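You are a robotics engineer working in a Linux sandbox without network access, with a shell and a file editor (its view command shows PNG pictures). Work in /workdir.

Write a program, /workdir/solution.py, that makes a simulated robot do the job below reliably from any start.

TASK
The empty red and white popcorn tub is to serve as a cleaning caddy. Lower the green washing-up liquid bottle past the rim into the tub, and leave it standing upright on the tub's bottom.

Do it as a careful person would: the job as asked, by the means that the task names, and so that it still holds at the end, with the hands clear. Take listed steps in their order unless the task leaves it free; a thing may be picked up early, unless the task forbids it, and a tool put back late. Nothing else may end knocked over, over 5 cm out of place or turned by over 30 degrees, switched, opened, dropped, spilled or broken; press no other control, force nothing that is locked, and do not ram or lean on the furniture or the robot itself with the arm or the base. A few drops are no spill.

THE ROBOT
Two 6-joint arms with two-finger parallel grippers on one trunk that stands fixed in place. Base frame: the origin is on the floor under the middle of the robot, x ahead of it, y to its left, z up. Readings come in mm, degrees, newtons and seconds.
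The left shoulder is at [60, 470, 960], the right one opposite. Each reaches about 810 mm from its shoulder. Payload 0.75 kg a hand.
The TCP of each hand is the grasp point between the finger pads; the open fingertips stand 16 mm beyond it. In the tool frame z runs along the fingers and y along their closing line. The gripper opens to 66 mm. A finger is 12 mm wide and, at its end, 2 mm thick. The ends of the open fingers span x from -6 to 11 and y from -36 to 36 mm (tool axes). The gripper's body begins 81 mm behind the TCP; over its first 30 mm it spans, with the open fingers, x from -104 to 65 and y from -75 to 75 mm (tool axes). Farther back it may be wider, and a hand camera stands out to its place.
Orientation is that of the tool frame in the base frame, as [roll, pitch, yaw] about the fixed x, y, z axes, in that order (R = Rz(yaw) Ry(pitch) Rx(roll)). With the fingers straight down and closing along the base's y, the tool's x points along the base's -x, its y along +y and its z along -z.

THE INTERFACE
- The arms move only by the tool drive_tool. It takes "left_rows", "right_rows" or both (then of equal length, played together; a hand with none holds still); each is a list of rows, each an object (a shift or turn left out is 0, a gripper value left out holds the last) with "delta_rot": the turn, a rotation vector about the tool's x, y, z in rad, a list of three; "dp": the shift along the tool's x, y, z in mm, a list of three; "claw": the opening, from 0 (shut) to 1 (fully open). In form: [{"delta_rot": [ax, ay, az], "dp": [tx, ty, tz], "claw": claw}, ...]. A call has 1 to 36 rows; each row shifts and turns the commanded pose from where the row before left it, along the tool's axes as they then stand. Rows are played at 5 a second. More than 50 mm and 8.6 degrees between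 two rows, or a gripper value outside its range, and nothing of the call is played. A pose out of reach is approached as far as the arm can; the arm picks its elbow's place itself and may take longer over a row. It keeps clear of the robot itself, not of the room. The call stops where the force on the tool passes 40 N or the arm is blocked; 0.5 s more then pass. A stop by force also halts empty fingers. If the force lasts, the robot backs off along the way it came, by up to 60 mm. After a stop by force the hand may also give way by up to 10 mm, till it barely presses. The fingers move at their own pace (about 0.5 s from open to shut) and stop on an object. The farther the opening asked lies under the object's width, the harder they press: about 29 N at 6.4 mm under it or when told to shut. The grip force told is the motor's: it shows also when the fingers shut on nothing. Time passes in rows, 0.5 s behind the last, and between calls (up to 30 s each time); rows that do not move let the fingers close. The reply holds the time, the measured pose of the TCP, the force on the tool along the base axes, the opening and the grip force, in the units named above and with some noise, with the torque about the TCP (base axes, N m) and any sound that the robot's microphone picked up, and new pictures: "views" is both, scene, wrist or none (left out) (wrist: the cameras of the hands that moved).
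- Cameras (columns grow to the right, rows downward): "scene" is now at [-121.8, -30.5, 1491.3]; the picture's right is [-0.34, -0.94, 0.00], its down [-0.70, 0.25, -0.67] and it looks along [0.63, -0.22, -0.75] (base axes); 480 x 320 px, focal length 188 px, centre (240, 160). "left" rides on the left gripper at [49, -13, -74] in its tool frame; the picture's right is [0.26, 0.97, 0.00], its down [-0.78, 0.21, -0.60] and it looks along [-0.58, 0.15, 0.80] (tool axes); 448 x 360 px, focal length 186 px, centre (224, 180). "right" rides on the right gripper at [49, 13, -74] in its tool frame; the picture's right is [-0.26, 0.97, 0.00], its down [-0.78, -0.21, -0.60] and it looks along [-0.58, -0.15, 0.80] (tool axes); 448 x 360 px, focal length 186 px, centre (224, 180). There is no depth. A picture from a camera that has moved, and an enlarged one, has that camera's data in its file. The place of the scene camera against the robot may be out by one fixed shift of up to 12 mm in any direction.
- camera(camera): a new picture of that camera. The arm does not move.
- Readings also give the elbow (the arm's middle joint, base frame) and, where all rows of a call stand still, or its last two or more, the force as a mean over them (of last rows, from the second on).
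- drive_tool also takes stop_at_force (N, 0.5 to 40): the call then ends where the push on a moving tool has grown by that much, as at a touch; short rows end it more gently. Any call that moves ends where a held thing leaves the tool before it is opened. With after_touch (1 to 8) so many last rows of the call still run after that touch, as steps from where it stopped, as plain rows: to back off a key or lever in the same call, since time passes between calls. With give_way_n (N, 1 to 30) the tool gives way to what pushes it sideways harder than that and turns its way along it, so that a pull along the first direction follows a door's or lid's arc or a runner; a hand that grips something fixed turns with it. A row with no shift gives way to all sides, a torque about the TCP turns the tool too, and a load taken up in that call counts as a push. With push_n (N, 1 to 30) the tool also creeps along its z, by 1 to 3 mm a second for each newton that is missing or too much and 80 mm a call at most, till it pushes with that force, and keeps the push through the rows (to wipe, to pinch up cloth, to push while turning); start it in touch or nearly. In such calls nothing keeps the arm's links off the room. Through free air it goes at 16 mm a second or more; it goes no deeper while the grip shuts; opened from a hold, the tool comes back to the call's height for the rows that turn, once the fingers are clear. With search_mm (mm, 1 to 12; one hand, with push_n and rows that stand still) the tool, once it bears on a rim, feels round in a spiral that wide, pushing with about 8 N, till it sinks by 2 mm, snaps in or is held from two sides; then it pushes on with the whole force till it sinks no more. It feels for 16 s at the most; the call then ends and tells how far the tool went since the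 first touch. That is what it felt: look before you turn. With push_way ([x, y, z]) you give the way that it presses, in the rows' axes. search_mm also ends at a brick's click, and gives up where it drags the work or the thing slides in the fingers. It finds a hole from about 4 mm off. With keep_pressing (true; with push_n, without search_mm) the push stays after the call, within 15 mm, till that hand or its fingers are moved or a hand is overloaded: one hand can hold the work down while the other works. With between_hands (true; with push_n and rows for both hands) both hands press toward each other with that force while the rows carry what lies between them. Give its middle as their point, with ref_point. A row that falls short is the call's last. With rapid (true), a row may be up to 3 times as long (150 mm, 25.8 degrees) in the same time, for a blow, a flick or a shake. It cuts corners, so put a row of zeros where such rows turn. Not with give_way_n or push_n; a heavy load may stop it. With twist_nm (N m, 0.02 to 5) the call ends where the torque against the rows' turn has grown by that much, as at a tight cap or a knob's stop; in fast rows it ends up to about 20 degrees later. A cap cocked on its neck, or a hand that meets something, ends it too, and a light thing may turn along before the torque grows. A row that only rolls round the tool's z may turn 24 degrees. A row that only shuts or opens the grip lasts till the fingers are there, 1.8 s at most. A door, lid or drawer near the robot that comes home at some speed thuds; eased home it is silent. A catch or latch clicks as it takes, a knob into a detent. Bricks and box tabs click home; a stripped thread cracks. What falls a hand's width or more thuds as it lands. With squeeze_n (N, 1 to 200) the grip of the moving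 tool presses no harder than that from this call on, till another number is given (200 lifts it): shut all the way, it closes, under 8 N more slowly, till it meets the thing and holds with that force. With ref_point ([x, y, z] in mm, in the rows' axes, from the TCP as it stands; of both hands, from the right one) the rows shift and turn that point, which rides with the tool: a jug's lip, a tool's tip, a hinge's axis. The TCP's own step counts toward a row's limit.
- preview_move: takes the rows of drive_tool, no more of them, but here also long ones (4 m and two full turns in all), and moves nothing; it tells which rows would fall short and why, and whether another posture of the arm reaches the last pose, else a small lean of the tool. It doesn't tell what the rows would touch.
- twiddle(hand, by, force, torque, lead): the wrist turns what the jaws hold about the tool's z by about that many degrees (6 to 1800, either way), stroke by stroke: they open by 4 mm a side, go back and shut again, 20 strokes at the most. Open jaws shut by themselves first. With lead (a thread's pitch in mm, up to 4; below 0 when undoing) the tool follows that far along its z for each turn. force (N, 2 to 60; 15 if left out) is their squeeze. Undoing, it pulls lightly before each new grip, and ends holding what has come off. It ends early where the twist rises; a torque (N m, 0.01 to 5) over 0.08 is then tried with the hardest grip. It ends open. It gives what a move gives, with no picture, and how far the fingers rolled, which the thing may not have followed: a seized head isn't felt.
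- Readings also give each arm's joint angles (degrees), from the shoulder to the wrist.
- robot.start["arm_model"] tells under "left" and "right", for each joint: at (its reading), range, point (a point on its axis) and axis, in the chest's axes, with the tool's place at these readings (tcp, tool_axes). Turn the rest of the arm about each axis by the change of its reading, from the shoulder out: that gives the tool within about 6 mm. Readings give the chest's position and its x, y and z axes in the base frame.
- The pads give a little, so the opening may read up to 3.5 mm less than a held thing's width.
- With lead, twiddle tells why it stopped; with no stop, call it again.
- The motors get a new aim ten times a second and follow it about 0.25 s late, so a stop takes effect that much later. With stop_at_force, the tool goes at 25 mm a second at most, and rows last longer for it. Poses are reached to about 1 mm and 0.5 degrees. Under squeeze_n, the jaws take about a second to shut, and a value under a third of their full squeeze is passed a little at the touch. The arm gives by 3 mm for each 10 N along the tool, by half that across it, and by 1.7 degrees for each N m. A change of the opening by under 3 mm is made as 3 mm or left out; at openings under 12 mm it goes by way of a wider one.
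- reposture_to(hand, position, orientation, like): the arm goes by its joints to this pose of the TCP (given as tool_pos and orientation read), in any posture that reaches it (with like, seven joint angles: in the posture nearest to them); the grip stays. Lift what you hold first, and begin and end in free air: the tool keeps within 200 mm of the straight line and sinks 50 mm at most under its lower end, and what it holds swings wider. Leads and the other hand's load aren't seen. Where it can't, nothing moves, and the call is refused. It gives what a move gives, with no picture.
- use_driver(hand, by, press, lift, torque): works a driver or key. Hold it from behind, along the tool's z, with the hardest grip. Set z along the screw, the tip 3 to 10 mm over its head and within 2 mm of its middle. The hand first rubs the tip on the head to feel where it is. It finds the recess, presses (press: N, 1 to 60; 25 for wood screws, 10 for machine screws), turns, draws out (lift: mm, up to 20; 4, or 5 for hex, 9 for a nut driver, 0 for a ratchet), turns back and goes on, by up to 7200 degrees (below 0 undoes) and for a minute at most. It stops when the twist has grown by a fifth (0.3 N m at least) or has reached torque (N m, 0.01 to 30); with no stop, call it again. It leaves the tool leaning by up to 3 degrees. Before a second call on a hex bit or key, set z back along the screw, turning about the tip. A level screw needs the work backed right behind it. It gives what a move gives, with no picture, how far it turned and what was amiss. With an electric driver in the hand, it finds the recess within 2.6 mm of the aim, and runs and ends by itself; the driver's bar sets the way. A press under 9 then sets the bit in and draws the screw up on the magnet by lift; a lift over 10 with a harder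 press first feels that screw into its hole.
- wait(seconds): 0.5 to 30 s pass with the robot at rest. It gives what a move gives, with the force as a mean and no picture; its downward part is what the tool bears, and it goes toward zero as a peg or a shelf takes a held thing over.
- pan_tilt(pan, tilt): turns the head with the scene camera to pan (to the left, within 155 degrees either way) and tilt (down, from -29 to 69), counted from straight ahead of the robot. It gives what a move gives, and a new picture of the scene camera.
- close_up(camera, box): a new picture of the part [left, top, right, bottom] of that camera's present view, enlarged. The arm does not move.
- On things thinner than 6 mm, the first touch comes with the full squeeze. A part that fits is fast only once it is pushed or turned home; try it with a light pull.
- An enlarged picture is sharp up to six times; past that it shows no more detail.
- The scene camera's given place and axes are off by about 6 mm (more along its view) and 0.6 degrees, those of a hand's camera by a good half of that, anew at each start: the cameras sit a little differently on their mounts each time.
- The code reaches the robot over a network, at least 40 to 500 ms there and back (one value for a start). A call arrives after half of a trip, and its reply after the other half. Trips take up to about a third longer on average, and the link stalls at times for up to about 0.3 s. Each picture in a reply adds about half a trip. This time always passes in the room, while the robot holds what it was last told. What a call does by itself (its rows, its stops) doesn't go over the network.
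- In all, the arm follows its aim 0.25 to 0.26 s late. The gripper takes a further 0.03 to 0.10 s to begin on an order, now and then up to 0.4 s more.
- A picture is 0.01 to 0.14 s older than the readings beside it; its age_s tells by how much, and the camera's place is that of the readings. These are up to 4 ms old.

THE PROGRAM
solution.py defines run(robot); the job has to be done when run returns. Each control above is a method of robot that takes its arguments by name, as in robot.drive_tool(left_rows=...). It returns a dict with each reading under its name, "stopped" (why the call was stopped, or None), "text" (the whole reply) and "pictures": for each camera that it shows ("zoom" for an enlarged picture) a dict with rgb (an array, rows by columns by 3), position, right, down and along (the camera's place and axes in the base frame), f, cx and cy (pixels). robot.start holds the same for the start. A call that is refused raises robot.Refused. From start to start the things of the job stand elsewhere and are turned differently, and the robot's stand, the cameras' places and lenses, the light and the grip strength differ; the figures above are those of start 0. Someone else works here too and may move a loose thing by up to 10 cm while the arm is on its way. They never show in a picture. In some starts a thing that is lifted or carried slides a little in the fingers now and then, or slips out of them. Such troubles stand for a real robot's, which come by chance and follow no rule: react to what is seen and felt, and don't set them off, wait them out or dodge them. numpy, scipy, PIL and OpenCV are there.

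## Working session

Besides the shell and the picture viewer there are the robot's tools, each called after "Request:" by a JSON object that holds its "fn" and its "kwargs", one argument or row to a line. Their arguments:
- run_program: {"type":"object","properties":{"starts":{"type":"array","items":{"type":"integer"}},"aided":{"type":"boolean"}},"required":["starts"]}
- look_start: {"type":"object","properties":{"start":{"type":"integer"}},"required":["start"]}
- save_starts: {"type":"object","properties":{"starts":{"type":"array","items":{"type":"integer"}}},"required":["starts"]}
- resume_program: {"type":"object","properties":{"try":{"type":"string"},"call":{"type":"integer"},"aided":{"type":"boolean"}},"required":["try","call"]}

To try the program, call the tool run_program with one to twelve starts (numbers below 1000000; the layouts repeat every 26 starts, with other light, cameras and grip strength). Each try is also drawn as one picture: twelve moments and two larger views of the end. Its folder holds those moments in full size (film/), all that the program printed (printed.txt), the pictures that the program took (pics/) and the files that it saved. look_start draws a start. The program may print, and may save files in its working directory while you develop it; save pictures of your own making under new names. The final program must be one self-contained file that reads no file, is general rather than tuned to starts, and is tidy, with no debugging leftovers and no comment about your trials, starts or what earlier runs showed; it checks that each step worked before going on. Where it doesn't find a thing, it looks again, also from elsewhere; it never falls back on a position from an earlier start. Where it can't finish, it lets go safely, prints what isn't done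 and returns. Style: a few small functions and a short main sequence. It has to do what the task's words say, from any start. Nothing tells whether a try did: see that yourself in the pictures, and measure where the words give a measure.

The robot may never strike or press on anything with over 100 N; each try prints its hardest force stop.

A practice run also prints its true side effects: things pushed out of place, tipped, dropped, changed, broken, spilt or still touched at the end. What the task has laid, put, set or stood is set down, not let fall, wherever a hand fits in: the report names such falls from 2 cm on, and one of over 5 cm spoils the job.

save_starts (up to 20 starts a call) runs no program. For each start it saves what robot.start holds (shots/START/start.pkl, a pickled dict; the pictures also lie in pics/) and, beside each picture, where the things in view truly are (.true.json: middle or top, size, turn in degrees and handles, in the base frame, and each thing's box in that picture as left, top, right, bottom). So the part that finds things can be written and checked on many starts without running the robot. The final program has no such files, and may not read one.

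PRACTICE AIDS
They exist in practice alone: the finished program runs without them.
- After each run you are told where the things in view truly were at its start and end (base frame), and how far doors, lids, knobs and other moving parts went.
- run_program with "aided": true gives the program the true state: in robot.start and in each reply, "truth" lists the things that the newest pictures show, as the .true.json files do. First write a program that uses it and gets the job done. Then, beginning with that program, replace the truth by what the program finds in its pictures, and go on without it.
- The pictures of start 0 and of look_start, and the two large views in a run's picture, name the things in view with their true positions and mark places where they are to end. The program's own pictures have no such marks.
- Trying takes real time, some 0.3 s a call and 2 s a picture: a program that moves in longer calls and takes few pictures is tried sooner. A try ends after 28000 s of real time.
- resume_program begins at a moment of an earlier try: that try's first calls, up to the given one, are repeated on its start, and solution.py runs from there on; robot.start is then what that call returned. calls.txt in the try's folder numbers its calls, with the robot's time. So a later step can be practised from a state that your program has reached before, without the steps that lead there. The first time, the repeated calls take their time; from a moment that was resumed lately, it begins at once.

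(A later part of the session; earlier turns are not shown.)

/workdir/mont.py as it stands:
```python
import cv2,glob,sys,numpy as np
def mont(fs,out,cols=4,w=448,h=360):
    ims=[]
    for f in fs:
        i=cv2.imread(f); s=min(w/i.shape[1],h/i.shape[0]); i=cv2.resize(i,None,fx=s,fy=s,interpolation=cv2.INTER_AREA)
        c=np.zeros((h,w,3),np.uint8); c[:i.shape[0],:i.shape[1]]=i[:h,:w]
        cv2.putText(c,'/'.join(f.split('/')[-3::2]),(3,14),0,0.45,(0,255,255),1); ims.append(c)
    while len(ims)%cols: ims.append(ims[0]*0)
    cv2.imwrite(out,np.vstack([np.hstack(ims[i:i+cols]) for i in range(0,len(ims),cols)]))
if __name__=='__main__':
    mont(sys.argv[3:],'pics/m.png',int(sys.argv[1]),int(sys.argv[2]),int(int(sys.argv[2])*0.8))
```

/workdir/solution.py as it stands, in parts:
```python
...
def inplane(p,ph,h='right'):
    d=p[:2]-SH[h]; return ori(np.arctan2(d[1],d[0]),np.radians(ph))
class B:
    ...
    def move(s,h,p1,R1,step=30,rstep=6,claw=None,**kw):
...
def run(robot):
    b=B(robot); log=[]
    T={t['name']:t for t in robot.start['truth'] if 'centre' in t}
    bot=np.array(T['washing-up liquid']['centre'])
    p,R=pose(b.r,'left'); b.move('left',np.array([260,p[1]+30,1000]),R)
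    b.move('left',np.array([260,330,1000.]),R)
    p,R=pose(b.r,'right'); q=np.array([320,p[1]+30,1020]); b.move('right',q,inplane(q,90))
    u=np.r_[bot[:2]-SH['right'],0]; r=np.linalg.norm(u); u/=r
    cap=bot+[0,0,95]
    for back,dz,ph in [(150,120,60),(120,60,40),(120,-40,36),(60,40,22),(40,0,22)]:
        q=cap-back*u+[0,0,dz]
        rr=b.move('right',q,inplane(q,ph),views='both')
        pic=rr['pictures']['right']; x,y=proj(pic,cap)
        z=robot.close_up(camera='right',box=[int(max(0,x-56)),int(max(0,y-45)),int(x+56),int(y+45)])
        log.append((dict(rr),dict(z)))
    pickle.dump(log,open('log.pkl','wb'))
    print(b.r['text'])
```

View /workdir/pics/m.png

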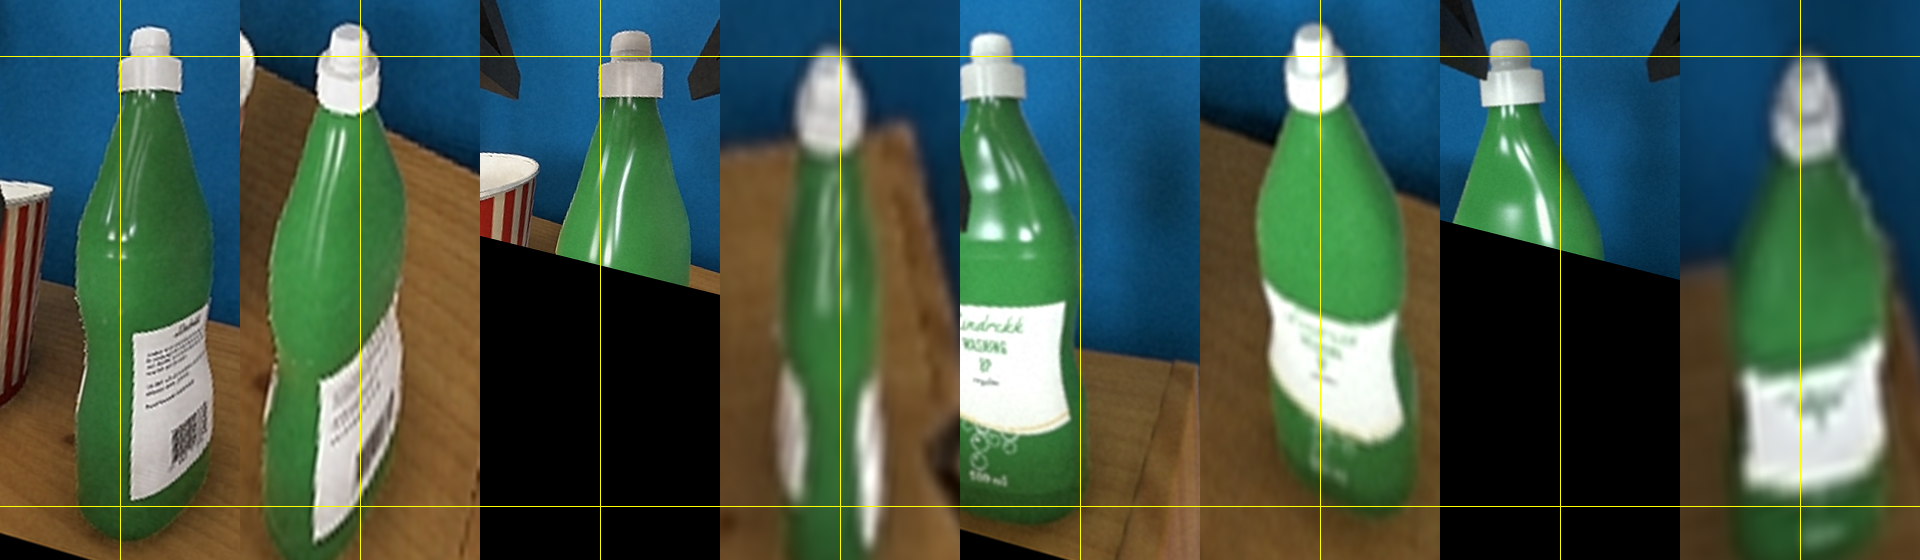

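```bash
cd /workdir; cat > rect2.py <<'E'
import pickle,numpy as np,cv2
from scipy.spatial.transform import Rotation as Rot
np.set_printoptions(precision=3,suppress=True,linewidth=200)
def proj(p,X):
    d=np.asarray(X)-p['position']; z=d@p['along']
    return np.stack([p['cx']+p['f']*(d@p['right'])/z, p['cy']+p['f']*(d@p['down'])/z],-1)
rows=[]
t=np.linspace(0,2*np.pi,60); ring=np.c_[np.cos(t),np.sin(t),0*t]
for s,c,tb in((2,[552,-138],[550,34]),(3,[568,-143],[528,50])):
    L=pickle.load(open(f'runs/005_start{s}/log.pkl','rb')); out=[]
    for k in range(5):
        r=L[k][0]; p=r['pictures']['right']; im=p['rgb'].copy()
        R=Rot.from_euler('xyz',r['right_orientation'],degrees=True).inv()
        print(s,k,r['right_tool_pos'],R.apply(p['position']-r['right_tool_pos']),R.apply(p['along']),R.apply(p['right']),p['age_s'],L[k][1]['pictures']['zoom']['position']-p['position'])
        for C in (np.r_[tb,832]+79*ring,np.r_[c,905]+15*ring,np.array([np.r_[c,697],np.r_[c,922]])):
            cv2.polylines(im,[(proj(p,C)*16).astype(np.int32)],False,(255,255,0),1,cv2.LINE_AA,4)
        out.append(im[:240,40:420])
    rows.append(np.hstack(out))
cv2.imwrite('pics/m.png',np.vstack(rows)[...,::-1])
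E
python3 rect2.py
```

```text
2 0 [424.6, -221.0, 1023.1] [ 48.459  13.063 -74.255] [-0.577 -0.154  0.802] [-0.257  0.966 -0.   ] 0.031 [ 0.2 -0.1  0.1]
2 1 [456.1, -205.7, 978.2] [ 48.553  13.223 -74.174] [-0.578 -0.154  0.802] [-0.257  0.966  0.   ] 0.025 [ 0.2  0.1 -0.6]
2 2 [452.2, -205.0, 866.2] [ 48.643  13.357 -74.097] [-0.577 -0.154  0.802] [-0.257  0.966  0.   ] 0.028 [ 0.2  0.  -0.8]
2 3 [497.9, -176.0, 929.3] [ 48.656  13.367 -74.572] [-0.577 -0.154  0.802] [-0.257  0.966  0.001] 0.041 [0.5 0.  0.5]
2 4 [518.5, -160.4, 910.7] [ 48.59   13.083 -74.238] [-0.578 -0.153  0.802] [-0.257  0.967 -0.   ] 0.021 [0.8 0.6 0. ]
3 0 [439.8, -221.1, 1030.3] [ 48.51   13.22  -74.105] [-0.577 -0.152  0.802] [-0.254  0.967  0.   ] 0.021 [ 0.   0.  -0.7]
3 1 [469.5, -208.1, 974.8] [ 48.458  13.49  -74.19 ] [-0.577 -0.153  0.802] [-0.255  0.967  0.001] 0.024 [-0.3  0.4 -0.7]
3 2 [467.8, -204.4, 865.3] [ 48.653  13.597 -74.001] [-0.578 -0.152  0.802] [-0.255  0.967  0.   ] 0.036 [ 0.2  0.  -1. ]
3 3 [514.1, -179.0, 926.2] [ 48.75   13.318 -74.054] [-0.578 -0.152  0.802] [-0.255  0.967 -0.   ] 0.042 [0.7 0.4 0.4]
3 4 [535.5, -165.3, 916.4] [ 48.538  13.082 -74.514] [-0.578 -0.152  0.802] [-0.255  0.967 -0.001] 0.049 [ 0.6  0.8 -0.3]
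```

View /workdir/pics/m.png

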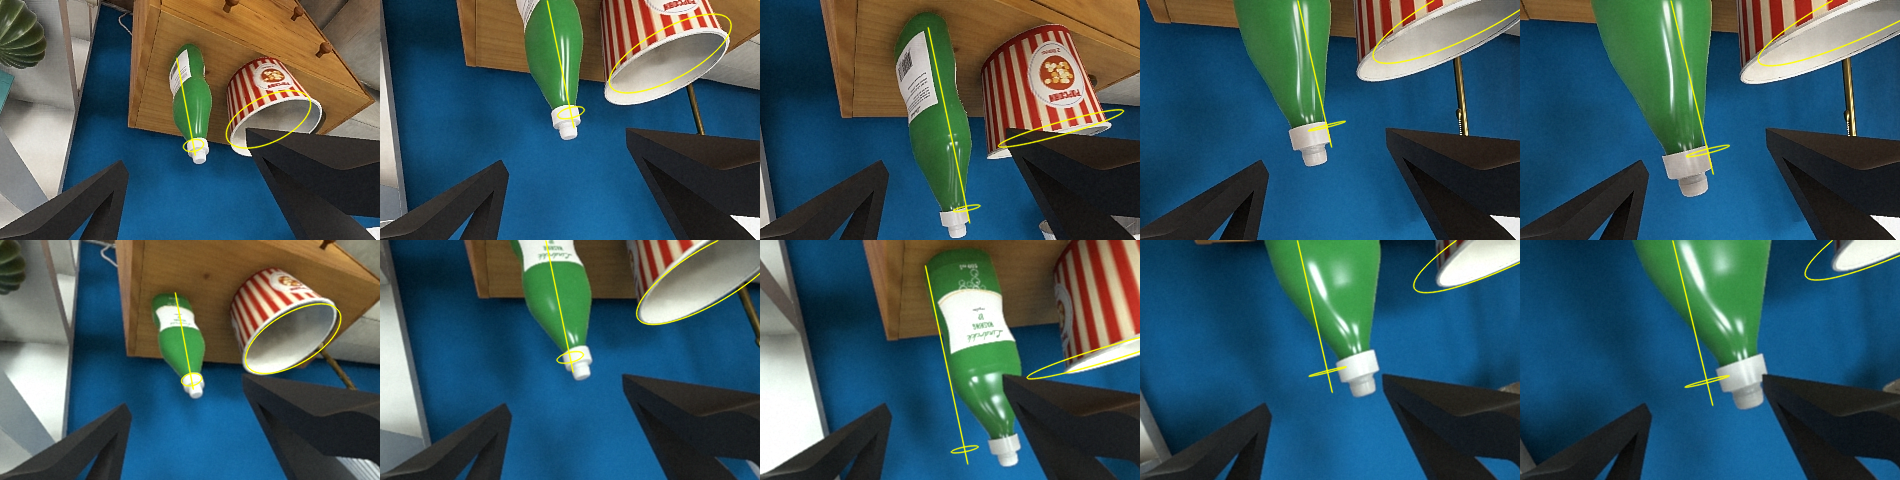

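```bash
cd /workdir; cat > rect3.py <<'E'
import pickle,numpy as np,cv2
from scipy.spatial.transform import Rotation as Rot
np.set_printoptions(precision=3,suppress=True,linewidth=200)
def proj(p,X):
    d=np.asarray(X)-p['position']; z=d@p['along']
    return np.stack([p['cx']+p['f']*(d@p['right'])/z, p['cy']+p['f']*(d@p['down'])/z],-1)
rows=[]
t=np.linspace(0,2*np.pi,60); ring=np.c_[np.cos(t),np.sin(t),0*t]
for s,c,tb in((2,[552,-138],[550,34]),(3,[568,-143],[528,50])):
    L=pickle.load(open(f'runs/005_start{s}/log.pkl','rb')); out=[]
    for k in range(5):
        r=L[k][0]; p=r['pictures']['scene']; im=p['rgb'].copy()
        R=Rot.from_euler('xyz',r['right_orientation'],degrees=True)
        print(r['right_orientation'],r['right_joint angles'],r['pictures']['right']['f'])
        o=(proj(p,np.r_[c,850])-[45,55]).astype(int); S=3.2
        im=cv2.resize(im[o[1]:o[1]+100,o[0]:o[0]+120],None,fx=S,fy=S,interpolation=cv2.INTER_CUBIC)
        F=R.apply([[0,-33,16],[0,-33,-81],[0,33,-81],[0,33,16]])+r['right_tool_pos']
        for C in (np.r_[tb,832]+79*ring,np.r_[c,905]+15*ring,np.array([np.r_[c,697],np.r_[c,922]]),F):
            cv2.polylines(im,[((proj(p,C)-o)*S*16).astype(np.int32)],False,(255,255,0),1,cv2.LINE_AA,4)
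        out.append(im)
    rows.append(np.hstack(out))
cv2.imwrite('pics/m.png',np.vstack(rows)[...,::-1])
E
python3 rect3.py
```

```text
[179.3, 29.5, -145.6] [33.9, -1.7, 0.0, 104.2, 1.3, 48.2, -1.3] 185.8
[-179.9, 51.8, -146.5] [33.9, 0.8, 0.0, 120.8, -3.5, 6.6, 3.7] 185.8
[180.0, 54.0, -145.6] [33.9, 16.5, 0.0, 129.1, -1.3, -19.4, 0.9] 185.8
[-179.9, 66.7, -145.9] [33.8, 16.5, 0.0, 121.3, -0.4, -24.4, 0.2] 185.8
[179.4, 68.4, -146.7] [34.0, 23.2, 0.0, 116.3, 0.0, -27.8, 0.2] 185.8
[179.4, 30.1, -147.0] [33.0, 0.0, 0.0, 100.9, 0.8, 49.0, -0.7] 185.8
[-179.9, 51.4, -147.5] [32.7, 2.9, 0.0, 118.7, -2.8, 7.1, 2.9] 185.8
[179.8, 54.3, -147.3] [33.2, 18.3, 0.0, 126.3, 0.7, -18.8, -0.4] 185.8
[179.9, 65.8, -147.3] [32.6, 18.4, 0.0, 118.2, -0.5, -22.4, 0.3] 185.8
[179.2, 69.1, -148.1] [32.6, 24.0, 0.0, 113.7, -0.4, -26.8, 0.5] 185.8
```

View /workdir/pics/m.png

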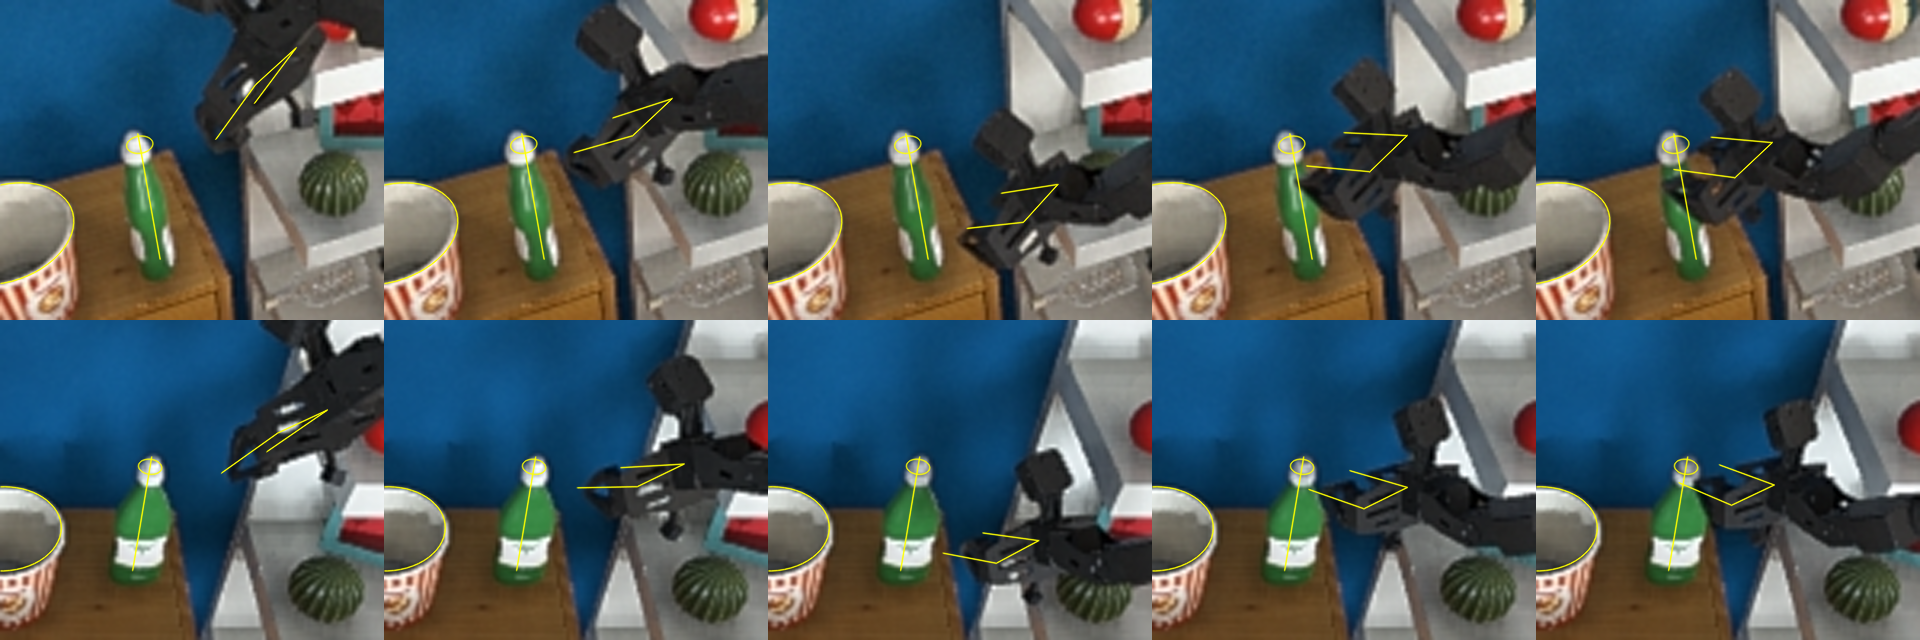

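```bash
cd /workdir; python3 - <<'E'
s=open('solution.py').read()
i=s.index("    for back,dz,ph in")
s=s[:i]+'''    def snap(tag):
        rr=robot.wait(seconds=1.5); b.r=rr
        c=robot.camera(camera='right')
        print('   ',tag,rr['right_tool_pos'],rr['right_orientation'],rr['right_joint angles'],rr['right_contact_force'],rr['right_torque'])
        log.append((dict(rr),dict(c)))
    for back,dz,ph in [(150,120,60),(150,60,50),(120,60,40),(120,10,40),(120,-40,36),(120,10,40),(120,60,40),(150,60,50),(150,120,60),(120,-40,36)]:
        q=cap-back*u+[0,0,dz]
        rr=b.move('right',q,inplane(q,ph),step=15,rstep=3)
        snap(str(q.round(1)))
    pickle.dump(log,open('log.pkl','wb'))
'''
open('solution.py','w').write(s)
E
```

```text
(no output)
```

Request:
{"fn": "run_program", "kwargs": {
  "starts": [3],
  "aided": true
}}

```text
start 3: the program ran to its end; ended at 58 s after 33 calls; force stops 0; side effects: none; picture: runs/006_start3/film.png
truly, at the start (base frame, mm): washing-up liquid middle [568.0, -143.0, 809.0], turned -85.0 degrees; maraca middle [534.0, -464.0, 999.0], turned -81.0 degrees; lamp pull chain middle [568.0, 235.0, 954.0], slid to -0.0 (shut 0.0, open 20.0); table lamp shade middle [572.0, 270.0, 1117.0], turned to -0.0 degrees (shut 0.0, open 360.0); popcorn tub middle [528.0, 50.0, 765.0], turned 5.0 degrees; ceramic cactus ornament middle [535.0, -421.0, 710.0], turned -90.0 degrees; maraca middle [612.0, -567.0, 999.0], turned -88.0 degrees; table lamp middle [572.0, 253.0, 935.0], turned -90.0 degrees; drinking straw middle [521.0, -561.0, 763.0], turned -90.0 degrees; tall glass middle [512.0, -560.0, 750.0], turned -90.0 degrees; colouring book middle [582.0, -457.0, 1288.0], turned -90.0 degrees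; colouring book cover middle [582.0, -457.0, 1293.0], turned to -0.0 degrees (shut 0.0, open 175.0)
truly, at the end (base frame, mm): washing-up liquid middle [568.0, -143.0, 809.0], turned -85.0 degrees; maraca middle [534.0, -464.0, 999.0], turned -81.0 degrees; ceramic cactus ornament middle [535.0, -421.0, 710.0], turned -90.0 degrees; popcorn tub middle [528.0, 50.0, 765.0], turned 5.0 degrees; lamp pull chain middle [568.0, 235.0, 954.0], slid to -0.0 (shut 0.0, open 20.0); table lamp shade middle [572.0, 270.0, 1117.0], turned to -0.0 degrees (shut 0.0, open 360.0); maraca middle [612.0, -567.0, 999.0], turned -88.0 degrees; tall glass middle [512.0, -560.0, 750.0], turned -90.0 degrees; table lamp middle [572.0, 253.0, 935.0], turned -90.0 degrees; picture frame middle [648.0, -554.0, 740.0], turned -114.0 degrees; top chest drawer middle [522.0, 88.0, 563.0], slid to 0.0 (shut 0.0, open 190.0)
truly, parts that move: lamp pull chain slides from 0 (shut) to 20 (open) mm: -0 at the start, -0 to -0 on the way, -0 at the end; table lamp shade turns from 0 (shut) to 360 (open) degrees: -0 at the start, -0 to -0 on the way, -0 at the end; colouring book cover turns from 0 (shut) to 175 (open) degrees: -0 at the start, -0 to -0 on the way, -0 at the end; top chest drawer slides from 0 (shut) to 190 (open) mm: 0 at the start, 0 to 0 on the way, 0 at the end
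 -1.0] [10.3, 6.9, 3.9] 66.0
    [ 441.9 -224.2 1024. ] [440.7, -222.2, 1028.4] [179.3, 30.2, -147.1] [32.7, 0.1, 0.0, 101.2, 1.1, 48.6, -1.0] [11.3, 7.0, 3.0] [-0.15, 0.49, -0.04]
right t 14.8 err [0.1 1.8 5.6] 0.6 None [33.0, 0.0, 0.0, 117.5, -0.8, 22.1, 0.7] [7.6, 4.7, 2.4] 66.0
    [ 441.9 -224.2  964. ] [442.0, -222.4, 969.4] [-179.7, 40.6, -147.0] [33.0, 0.0, 0.0, 117.6, -0.8, 21.9, 0.7] [8.4, 4.2, 3.4] [-0.2, 0.43, -0.02]
right t 19.8 err [ 1.6 -1.2  7. ] 1.0 None [32.4, 3.1, 0.0, 118.8, 3.5, 7.4, -3.1] [0.6, -1.0, 6.5] 66.0
    [ 467.1 -208.   964. ] [468.7, -209.1, 970.9] [179.7, 50.7, -147.6] [32.4, 3.1, 0.0, 118.8, 2.2, 7.3, -2.2] [0.6, -1.6, 5.8] [-0.24, 0.44, 0.0]
right t 24.4 err [0.7 1.6 1.4] 0.3 None [32.9, 9.9, 0.0, 122.4, -0.1, -2.6, 0.0] [1.4, 2.1, 6.7] 66.0
    [ 467.1 -208.   914. ] [468.0, -206.1, 914.8] [-179.9, 50.3, -147.0] [32.9, 10.0, 0.0, 122.4, -0.4, -2.7, 0.3] [2.7, 1.5, 5.6] [-0.21, 0.46, -0.06]
right t 29.1 err [-0.5  0.4 -0.1] 0.5 None [32.8, 18.0, 0.0, 126.6, -0.3, -18.2, 0.5] [2.9, 0.5, 6.8] 66.0
    [ 467.1 -208.   864. ] [466.6, -207.5, 863.0] [179.6, 53.6, -147.6] [32.8, 18.1, 0.0, 126.6, -0.3, -18.3, 0.5] [1.1, 1.3, 7.1] [-0.22, 0.44, -0.11]
right t 34.0 err [ -3.8  -2.9 -16.4] 1.6 None [32.7, 11.4, 0.0, 123.5, -0.7, -3.3, 0.4] [0.7, -0.5, -10.5] 66.0
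    [ 467.1 -208.   914. ] [463.2, -210.8, 897.9] [-180.0, 48.4, -147.2] [32.7, 11.4, 0.0, 123.5, -0.4, -3.3, 0.3] [0.1, -0.9, -9.9] [0.19, -0.39, 0.04]
right t 38.9 err [ 0.  -0.8 -2. ] 0.2 None [32.7, 4.0, 0.0, 119.2, 0.5, 7.0, -0.7] [1.8, 0.4, -7.7] 66.0
    [ 467.1 -208.   964. ] [466.9, -208.5, 963.1] [-179.7, 50.0, -147.0] [32.7, 3.8, 0.0, 119.2, -0.6, 7.0, 0.4] [4.0, 2.9, -6.5] [-0.06, -0.02, 0.08]
right t 43.5 err [-1.2 -0.3 -0.1] 0.2 None [32.7, 0.2, 0.0, 118.2, 0.5, 21.5, -0.6] [1.1, -0.5, -9.2] 66.0
    [ 441.9 -224.2  964. ] [440.5, -224.8, 963.8] [180.0, 39.9, -147.1] [32.7, 0.2, 0.0, 118.2, 0.4, 21.7, -0.6] [0.7, 0.7, -10.4] [0.3, -0.35, -0.04]
right t 48.4 err [-0.3 -0.2  4. ] 0.8 None [32.8, -0.4, 0.0, 102.0, 0.0, 47.6, -0.2] [-2.2, -3.3, -7.0] 66.0
    [ 441.9 -224.2 1024. ] [441.8, -224.5, 1029.1] [-179.9, 30.8, -147.1] [32.8, -0.4, 0.0, 101.8, 0.0, 47.8, -0.1] [-3.2, -2.4, -6.9] [0.32, -0.36, 0.0]
right t 54.7 err [ 3.6  4.  13. ] 1.0 None [33.0, 16.8, 0.0, 125.8, 0.5, -17.5, -0.5] [1.0, 2.6, 6.5] 66.0
    [ 467.1 -208.   864. ] [470.3, -203.6, 876.5] [179.9, 55.0, -147.1] [33.0, 16.8, 0.0, 125.9, -0.1, -17.7, 0.1] [3.0, 3.9, 6.8] [-0.26, 0.46, -0.07]
```

```bash
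cd /workdir; cat > rect4.py <<'E'
import pickle,numpy as np,cv2,sys
def proj(p,X):
    d=np.asarray(X)-p['position']; z=d@p['along']
    return np.stack([p['cx']+p['f']*(d@p['right'])/z, p['cy']+p['f']*(d@p['down'])/z],-1)
t=np.linspace(0,2*np.pi,60); ring=np.c_[np.cos(t),np.sin(t),0*t]
L=pickle.load(open(sys.argv[1]+'/log.pkl','rb')); out=[]
T={t['name']:t['centre'][:2] for t in L[0][0]['truth'] if 'centre' in t}; c=T['washing-up liquid']; tb=T['popcorn tub']
for k in range(len(L)):
    p=L[k][1]['pictures']['right']; im=p['rgb'].copy()
    for C in (np.r_[tb,832]+79*ring,np.r_[c,905]+15*ring,np.array([np.r_[c,697],np.r_[c,922]])):
        cv2.polylines(im,[(proj(p,C)*16).astype(np.int32)],False,(255,255,0),1,cv2.LINE_AA,4)
    out.append(im[:260,40:420])
while len(out)%5: out.append(out[0]*0)
cv2.imwrite('pics/m.png',np.vstack([np.hstack(out[i:i+5]) for i in range(0,len(out),5)])[...,::-1])
E
python3 rect4.py runs/006_start3
```

```text
(no output)
```

View /workdir/pics/m.png

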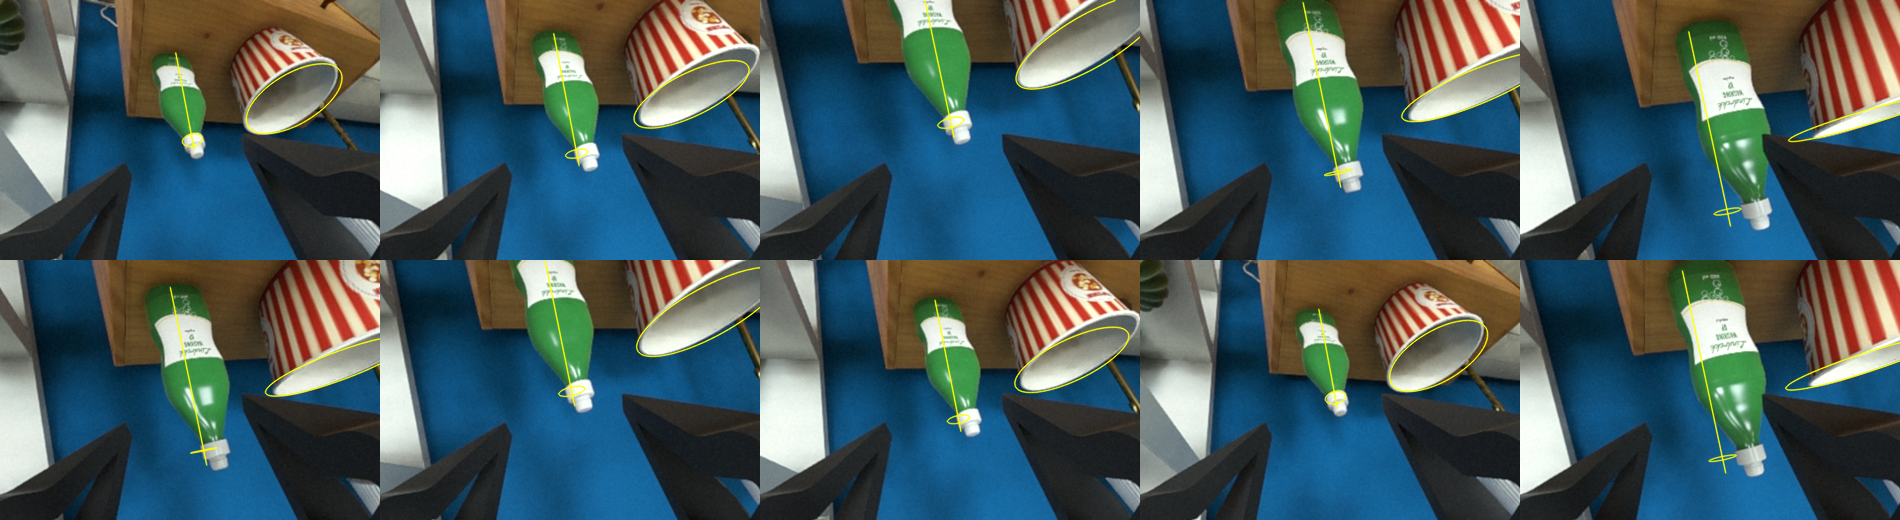

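```bash
cd /workdir; python3 - <<'E'
s=open('solution.py').read()
i=s.index("    for back,dz,ph in")
s=s[:i]+'''    def goto(q,ph,**kw):
        b.move('right',q,inplane(q,ph),step=20,rstep=4,**kw)
        if np.linalg.norm(b.r['right_tool_pos']-q)>3: b.move('right',q,inplane(q,ph),step=5,**kw)
    def snap(tag):
        c=robot.camera(camera='right'); s=robot.camera(camera='scene'); x,y=proj(s['pictures']['scene'],b.r['right_tool_pos'])
        z=robot.close_up(camera='scene',box=[int(x-60),int(y-40),int(x+60),int(y+40)])
        log.append((dict(b.r),dict(c),dict(z)))
        print('   ',[(t['centre'],t['tilt']) for t in c['truth'] if 'wash' in t['name']])
    for back,dz,ph in [(150,120,60),(100,80,40),(60,80,22),(0,80,22),(0,50,22),(0,25,22),(0,-4,22)]:
        goto(cap-back*u+[0,0,dz],ph); snap('')
    b.r=robot.drive_tool(right_rows=[{'claw':0}]); print(b.r['text']); snap('')
    goto(cap+[0,0,30],22); snap('')
    goto(cap+[0,0,160],22); snap('')
    print(b.r['text'])
    pickle.dump(log,open('log.pkl','wb'))
'''
open('solution.py','w').write(s)
E
```

```text
(no output)
```

Request:
{"fn": "run_program", "kwargs": {
  "starts": [3],
  "aided": true
}}

```text
start 3: the program ran to its end; ended at 53 s after 50 calls; force stops 0; side effects: washing up liquid is still touched; picture: runs/007_start3/film.png
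truly, at the start (base frame, mm): washing-up liquid middle [568.0, -143.0, 809.0], turned -85.0 degrees; maraca middle [534.0, -464.0, 999.0], turned -81.0 degrees; lamp pull chain middle [568.0, 235.0, 954.0], slid to -0.0 (shut 0.0, open 20.0); table lamp shade middle [572.0, 270.0, 1117.0], turned to -0.0 degrees (shut 0.0, open 360.0); popcorn tub middle [528.0, 50.0, 765.0], turned 5.0 degrees; ceramic cactus ornament middle [535.0, -421.0, 710.0], turned -90.0 degrees; maraca middle [612.0, -567.0, 999.0], turned -88.0 degrees; table lamp middle [572.0, 253.0, 935.0], turned -90.0 degrees; drinking straw middle [521.0, -561.0, 763.0], turned -90.0 degrees; tall glass middle [512.0, -560.0, 750.0], turned -90.0 degrees; colouring book middle [582.0, -457.0, 1288.0], turned -90.0 degrees; colouring book cover middle [582.0, -457.0, 1293.0], turned to -0.0 degrees (shut 0.0, open 175.0)
truly, at the end (base frame, mm): washing-up liquid middle [564.0, -140.0, 952.0], turned -79.0 degrees; maraca middle [534.0, -464.0, 999.0], turned -81.0 degrees; lamp pull chain middle [568.0, 235.0, 954.0], slid to -0.0 (shut 0.0, open 20.0); table lamp shade middle [572.0, 270.0, 1117.0], turned to -0.0 degrees (shut 0.0, open 360.0); popcorn tub middle [528.0, 50.0, 765.0], turned 5.0 degrees; maraca middle [612.0, -567.0, 999.0], turned -88.0 degrees; table lamp middle [572.0, 253.0, 935.0], turned -90.0 degrees; colouring book middle [582.0, -457.0, 1288.0], turned -90.0 degrees; colouring book cover middle [582.0, -457.0, 1293.0], turned to -0.0 degrees (shut 0.0, open 175.0); ceramic cactus ornament middle [535.0, -421.0, 710.0], turned -90.0 degrees
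truly, parts that move: lamp pull chain slides from 0 (shut) to 20 (open) mm: -0 at the start, -0 to -0 on the way, -0 at the end; table lamp shade turns from 0 (shut) to 360 (open) degrees: -0 at the start, -0 to -0 on the way, -0 at the end; colouring book cover turns from 0 (shut) to 175 (open) degrees: -0 at the start, -0 to -0 on the way, -0 at the end; top chest drawer slides from 0 (shut) to 190 (open) mm: 0 at the start, 0 to 0 on the way, 0 at the end
568.0, -143.0, 809.0], 0)]
right t 34.1 err [ 2.7  1.7 16.7] 2.0 None [32.7, 29.9, 0.0, 103.3, -0.7, -23.1, 1.3] [2.9, 0.5, 12.6] 66.0
right t 35.8 err [ 3.1  2.5 15.9] 2.8 None [32.8, 30.2, 0.0, 103.3, 0.3, -23.9, 1.1] [-6.6, -3.6, 17.2] 66.0
    [([569.0, -142.0, 810.0], 1)]
time_s: 39.0
left_tool_pos: [259.1, 328.9, 1001.8]
left_orientation: [-179.4, -0.3, -179.9]
left_contact_force: [9.5, -7.3, 2.5]
left_mean force: [8.93, -7.66, 2.53]
left_torque: [-0.08, -0.21, 0.02]
left_finger_gap: 66.0
left_grip_force: 0.1
left_joint angles: [34.7, -20.7, 0.0, 122.2, 0.7, 78.4, 34.7]
left_elbow: [18.9, 498.9, 1262.0]
right_tool_pos: [569.3, -134.2, 921.2]
right_orientation: [-178.5, 71.2, -144.9]
right_contact_force: [-2.6, 0.2, 19.7]
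right_mean force: [-4.49, -0.36, 19.08]
right_torque: [0.03, -0.08, 0.02]
right_finger_gap: 13.8
right_grip_force: 32.8
right_joint angles: [33.4, 30.0, 0.0, 103.0, -0.3, -24.2, -0.3]
right_elbow: [228.0, -358.9, 1189.9]
right joints allow a turn about the tool's z of: [170.0, -170.0]
chest position: [-0.3, 0.1, 960.1]
chest axes: [[1.0, 0.0, 0.0004], [0.0, 1.0, -0.0002], [-0.0004, 0.0002, 1.0]]
head pan, tilt: [0.8, 48.2]
    [([572.0, -149.0, 811.0], 4)]
right t 41.7 err [ -1.    1.5 -11.6] 0.8 None [33.1, 28.0, 0.0, 103.0, 1.4, -18.2, -1.5] [0.3, 4.4, 13.2] 13.8
right t 43.3 err [ -1.5  -1.8 -11.3] 1.9 None [32.6, 27.5, 0.0, 103.0, -0.6, -16.6, 0.8] [6.4, 7.0, 9.4] 13.8
    [([570.0, -155.0, 812.0], 6)]
right t 47.5 err [  2.2  -2.4 -58.5] 6.5 None [32.5, 19.3, 0.0, 94.8, -3.4, 4.4, 2.9] [1.4, 0.1, -15.7] 13.5
right t 50.7 err [-0.5 -3.3 -2. ] 0.7 None [32.4, 14.6, 0.0, 94.0, 4.5, 4.1, -4.9] [2.4, 2.4, -13.2] 13.5
    [([564.0, -140.0, 952.0], 7)]
time_s: 50.7
left_tool_pos: [259.1, 328.9, 1001.8]
left_orientation: [-179.4, -0.3, -179.9]
left_contact_force: [8.5, -7.5, 2.8]
left_torque: [-0.06, -0.28, 0.03]
left_finger_gap: 66.0
left_grip_force: 0.1
left_joint angles: [34.7, -20.7, 0.0, 122.2, 0.7, 78.4, 34.7]
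left_elbow: [18.9, 498.9, 1262.0]
right_tool_pos: [567.5, -146.3, 1062.0]
right_orientation: [-179.4, 67.3, -146.6]
right_contact_force: [2.4, 2.4, -13.2]
right_torque: [-0.29, 0.18, 0.09]
right_finger_gap: 13.5
right_grip_force: 32.6
right_joint angles: [32.4, 14.6, 0.0, 94.0, 4.5, 4.1, -4.9]
right_elbow: [173.0, -397.9, 1235.0]
right joints allow a turn about the tool's z of: [200.0, -190.0]
chest position: [0.2, 0.0, 960.1]
chest axes: [[1.0, 0.0, -0.0001], [0.0, 1.0, 0.0], [0.0001, 0.0, 1.0]]
head pan, tilt: [0.8, 48.2]
```

```bash
cd /workdir; head -22 runs/007_start3/printed.txt | cut -c1-170; python3 rect4.py runs/007_start3; cp pics/m.png pics/m2.png; python3 mont.py 5 380 runs/007_start3/pics/*zoom.png;  python3 -c "
import cv2,numpy as np
cv2.imwrite('pics/m.png',np.vstack([cv2.imread('pics/m2.png'),cv2.imread('pics/m.png')]))"
```

```text
left t 1.5 err [ 2.7 -1.2 -6. ] 0.9 None [60.7, 12.5, 0.0, 86.4, -0.1, 82.9, 60.7] [8.5, -15.2, 3.2] 66.0
left t 4.0 err [-0.3 -2.3  2. ] 1.3 None [35.0, -20.5, 0.0, 122.0, 0.7, 78.4, 34.8] [9.3, -7.0, 1.6] 66.0
right t 6.5 err [ 1.3 -1.2 -8.8] 1.5 None [44.6, 2.7, 0.0, 96.1, -0.3, 82.5, 0.6] [0.2, 0.7, -8.5] 66.0
right t 9.1 err [-2.3  3.5  6. ] 1.1 None [32.9, 0.0, 0.0, 101.0, 1.1, 49.0, -1.2] [10.1, 7.5, 3.7] 66.0
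right t 10.4 err [1.  0.4 3.2] 0.7 None [32.8, 0.0, 0.0, 101.7, -0.1, 47.6, -0.2] [8.4, 6.7, 5.0] 66.0
    [([568.0, -143.0, 809.0], 0)]
right t 14.0 err [ 0.7 -2.  10. ] 0.7 None [32.6, 4.2, 0.0, 112.4, -0.4, 12.9, 0.4] [0.1, 2.5, 5.9] 66.0
right t 15.5 err [ 0.5  0.6 -2. ] 0.3 None [32.8, 5.4, 0.0, 113.0, 0.3, 11.4, -0.2] [-0.9, -0.8, 4.8] 66.0
    [([568.0, -143.0, 809.0], 0)]
right t 19.1 err [-1.7  2.2  0. ] 0.2 None [33.2, 11.9, 0.0, 115.4, 1.7, -15.1, -1.4] [2.3, 1.2, 6.6] 66.0
    [([568.0, -143.0, 809.0], 0)]
right t 22.4 err [-1.1 -0.7 -2.8] 0.2 None [32.8, 21.3, 0.0, 101.1, -0.3, -10.3, 0.4] [-12.0, -6.9, 0.0] 66.0
right t 23.6 err [ 0.1  0.5 -1.2] 0.2 None [32.8, 21.5, 0.0, 100.6, -0.9, -9.9, 0.8] [-13.9, -8.0, -0.5] 66.0
    [([568.0, -143.0, 809.0], 0)]
right t 26.6 err [2.2 0.  4.9] 0.3 None [32.7, 24.3, 0.0, 101.7, 0.0, -14.3, -0.1] [3.8, 0.8, 4.8] 66.0
right t 28.0 err [ 0.9 -0.3 -1. ] 0.4 None [32.7, 24.8, 0.0, 102.3, -0.7, -15.3, 0.7] [1.3, 1.9, 5.5] 66.0
    [([568.0, -143.0, 809.0], 0)]
right t 31.1 err [ 0.8 -1.5  0.6] 0.3 None [32.6, 27.3, 0.0, 103.1, 0.3, -18.3, -0.4] [3.4, 0.6, 6.4] 66.0
    [([568.0, -143.0, 809.0], 0)]
right t 34.1 err [ 2.7  1.7 16.7] 2.0 None [32.7, 29.9, 0.0, 103.3, -0.7, -23.1, 1.3] [2.9, 0.5, 12.6] 66.0
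right t 35.8 err [ 3.1  2.5 15.9] 2.8 None [32.8, 30.2, 0.0, 103.3, 0.3, -23.9, 1.1] [-6.6, -3.6, 17.2] 66.0
    [([569.0, -142.0, 810.0], 1)]
```

View /workdir/pics/m.png

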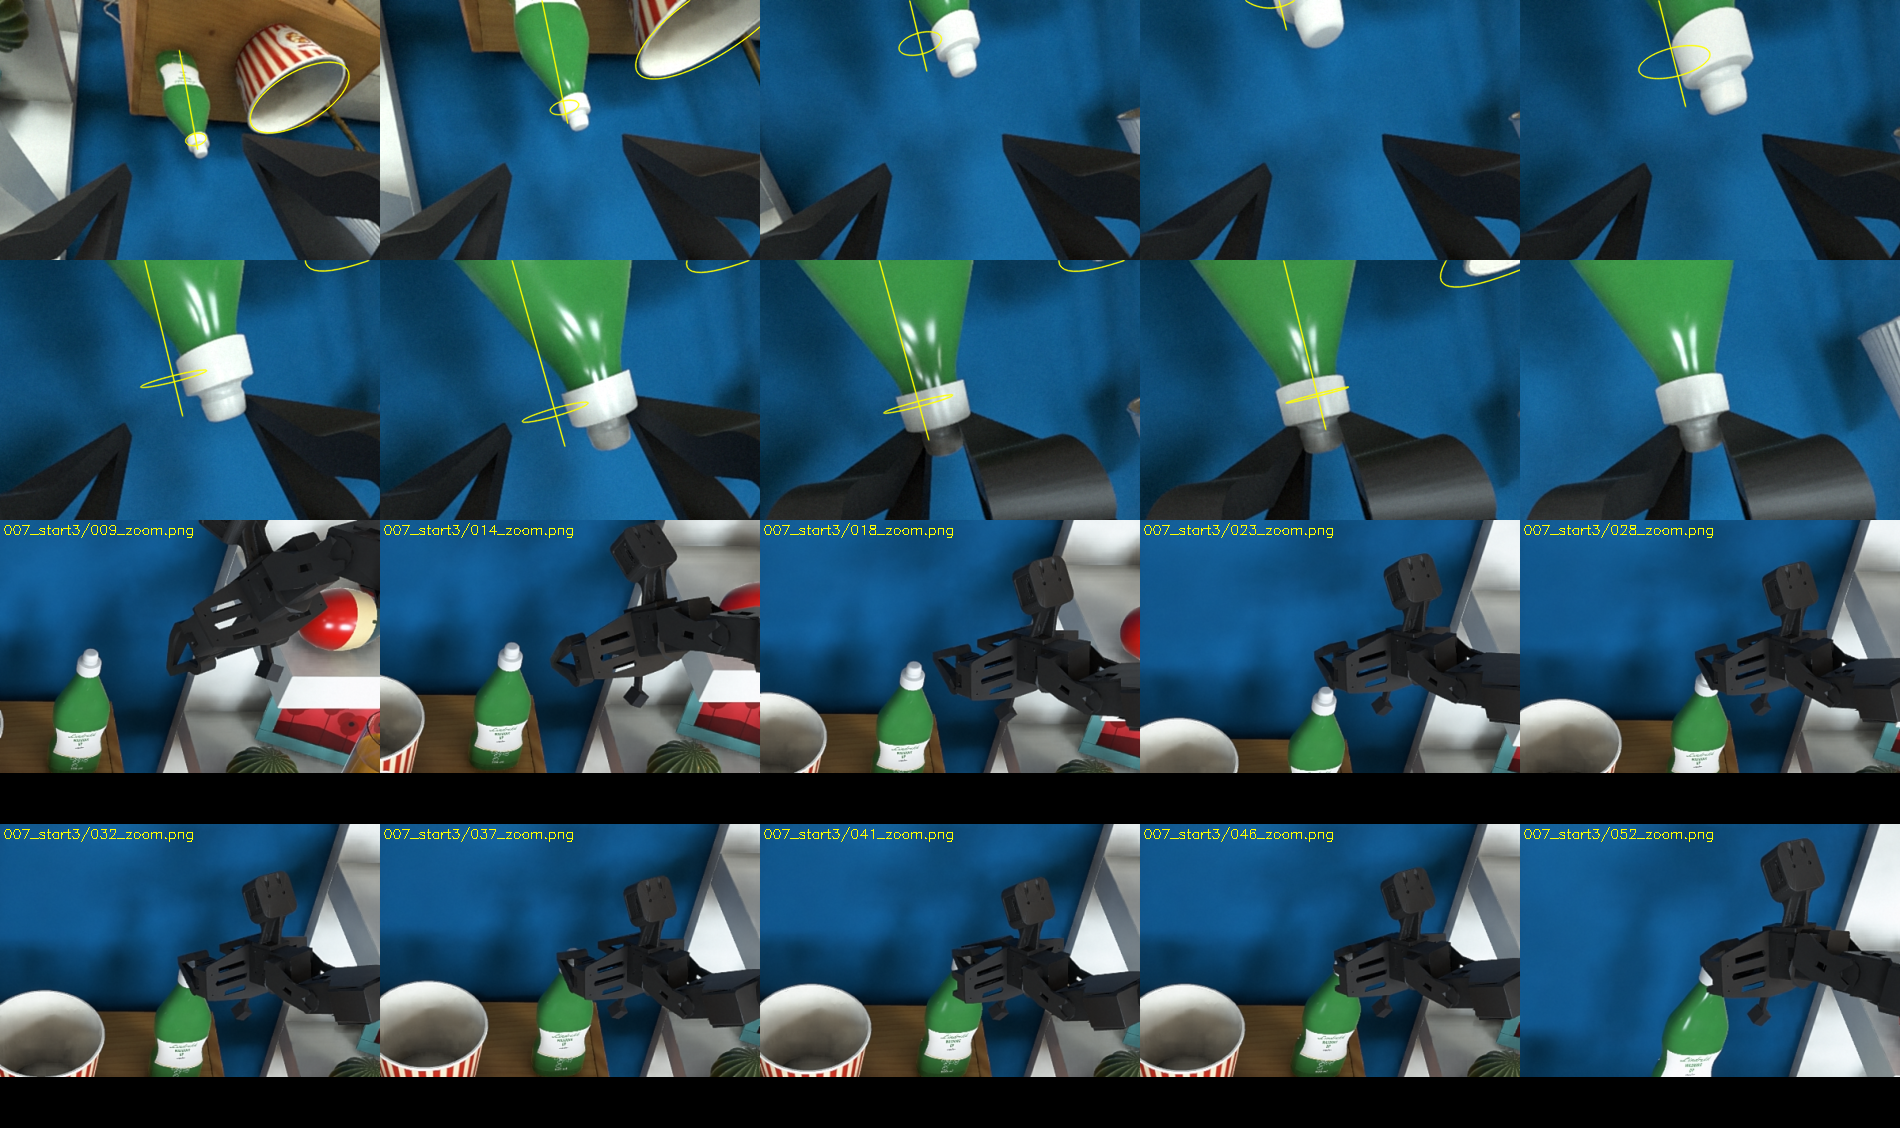

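```bash
cd /workdir; cat > rect5.py <<'E'
import pickle,numpy as np,cv2,sys
def proj(p,X):
    d=np.asarray(X)-p['position']; z=d@p['along']
    return np.stack([p['cx']+p['f']*(d@p['right'])/z, p['cy']+p['f']*(d@p['down'])/z],-1)
L=pickle.load(open('runs/006_start3/log.pkl','rb')); out=[]
for k in (0,4):
    p=L[k][1]['pictures']['right']; im=cv2.resize(p['rgb'][:260],None,fx=2.2,fy=2.2,interpolation=cv2.INTER_CUBIC)
    im=(255*(im/255.)**.7).astype(np.uint8)
    for x in range(0,448,20):
        cv2.line(im,(int(x*2.2),0),(int(x*2.2),6),(255,255,0)); cv2.putText(im,str(x),(int(x*2.2)-8,18),0,.33,(255,255,0))
    for y in range(0,260,20):
        cv2.line(im,(0,int(y*2.2)),(6,int(y*2.2)),(255,255,0)); cv2.putText(im,str(y),(8,int(y*2.2)+4),0,.33,(255,255,0))
    out.append(im)
cv2.imwrite('pics/m.png',np.hstack(out)[...,::-1])
E
python3 rect5.py
```

```text
(no output)
```

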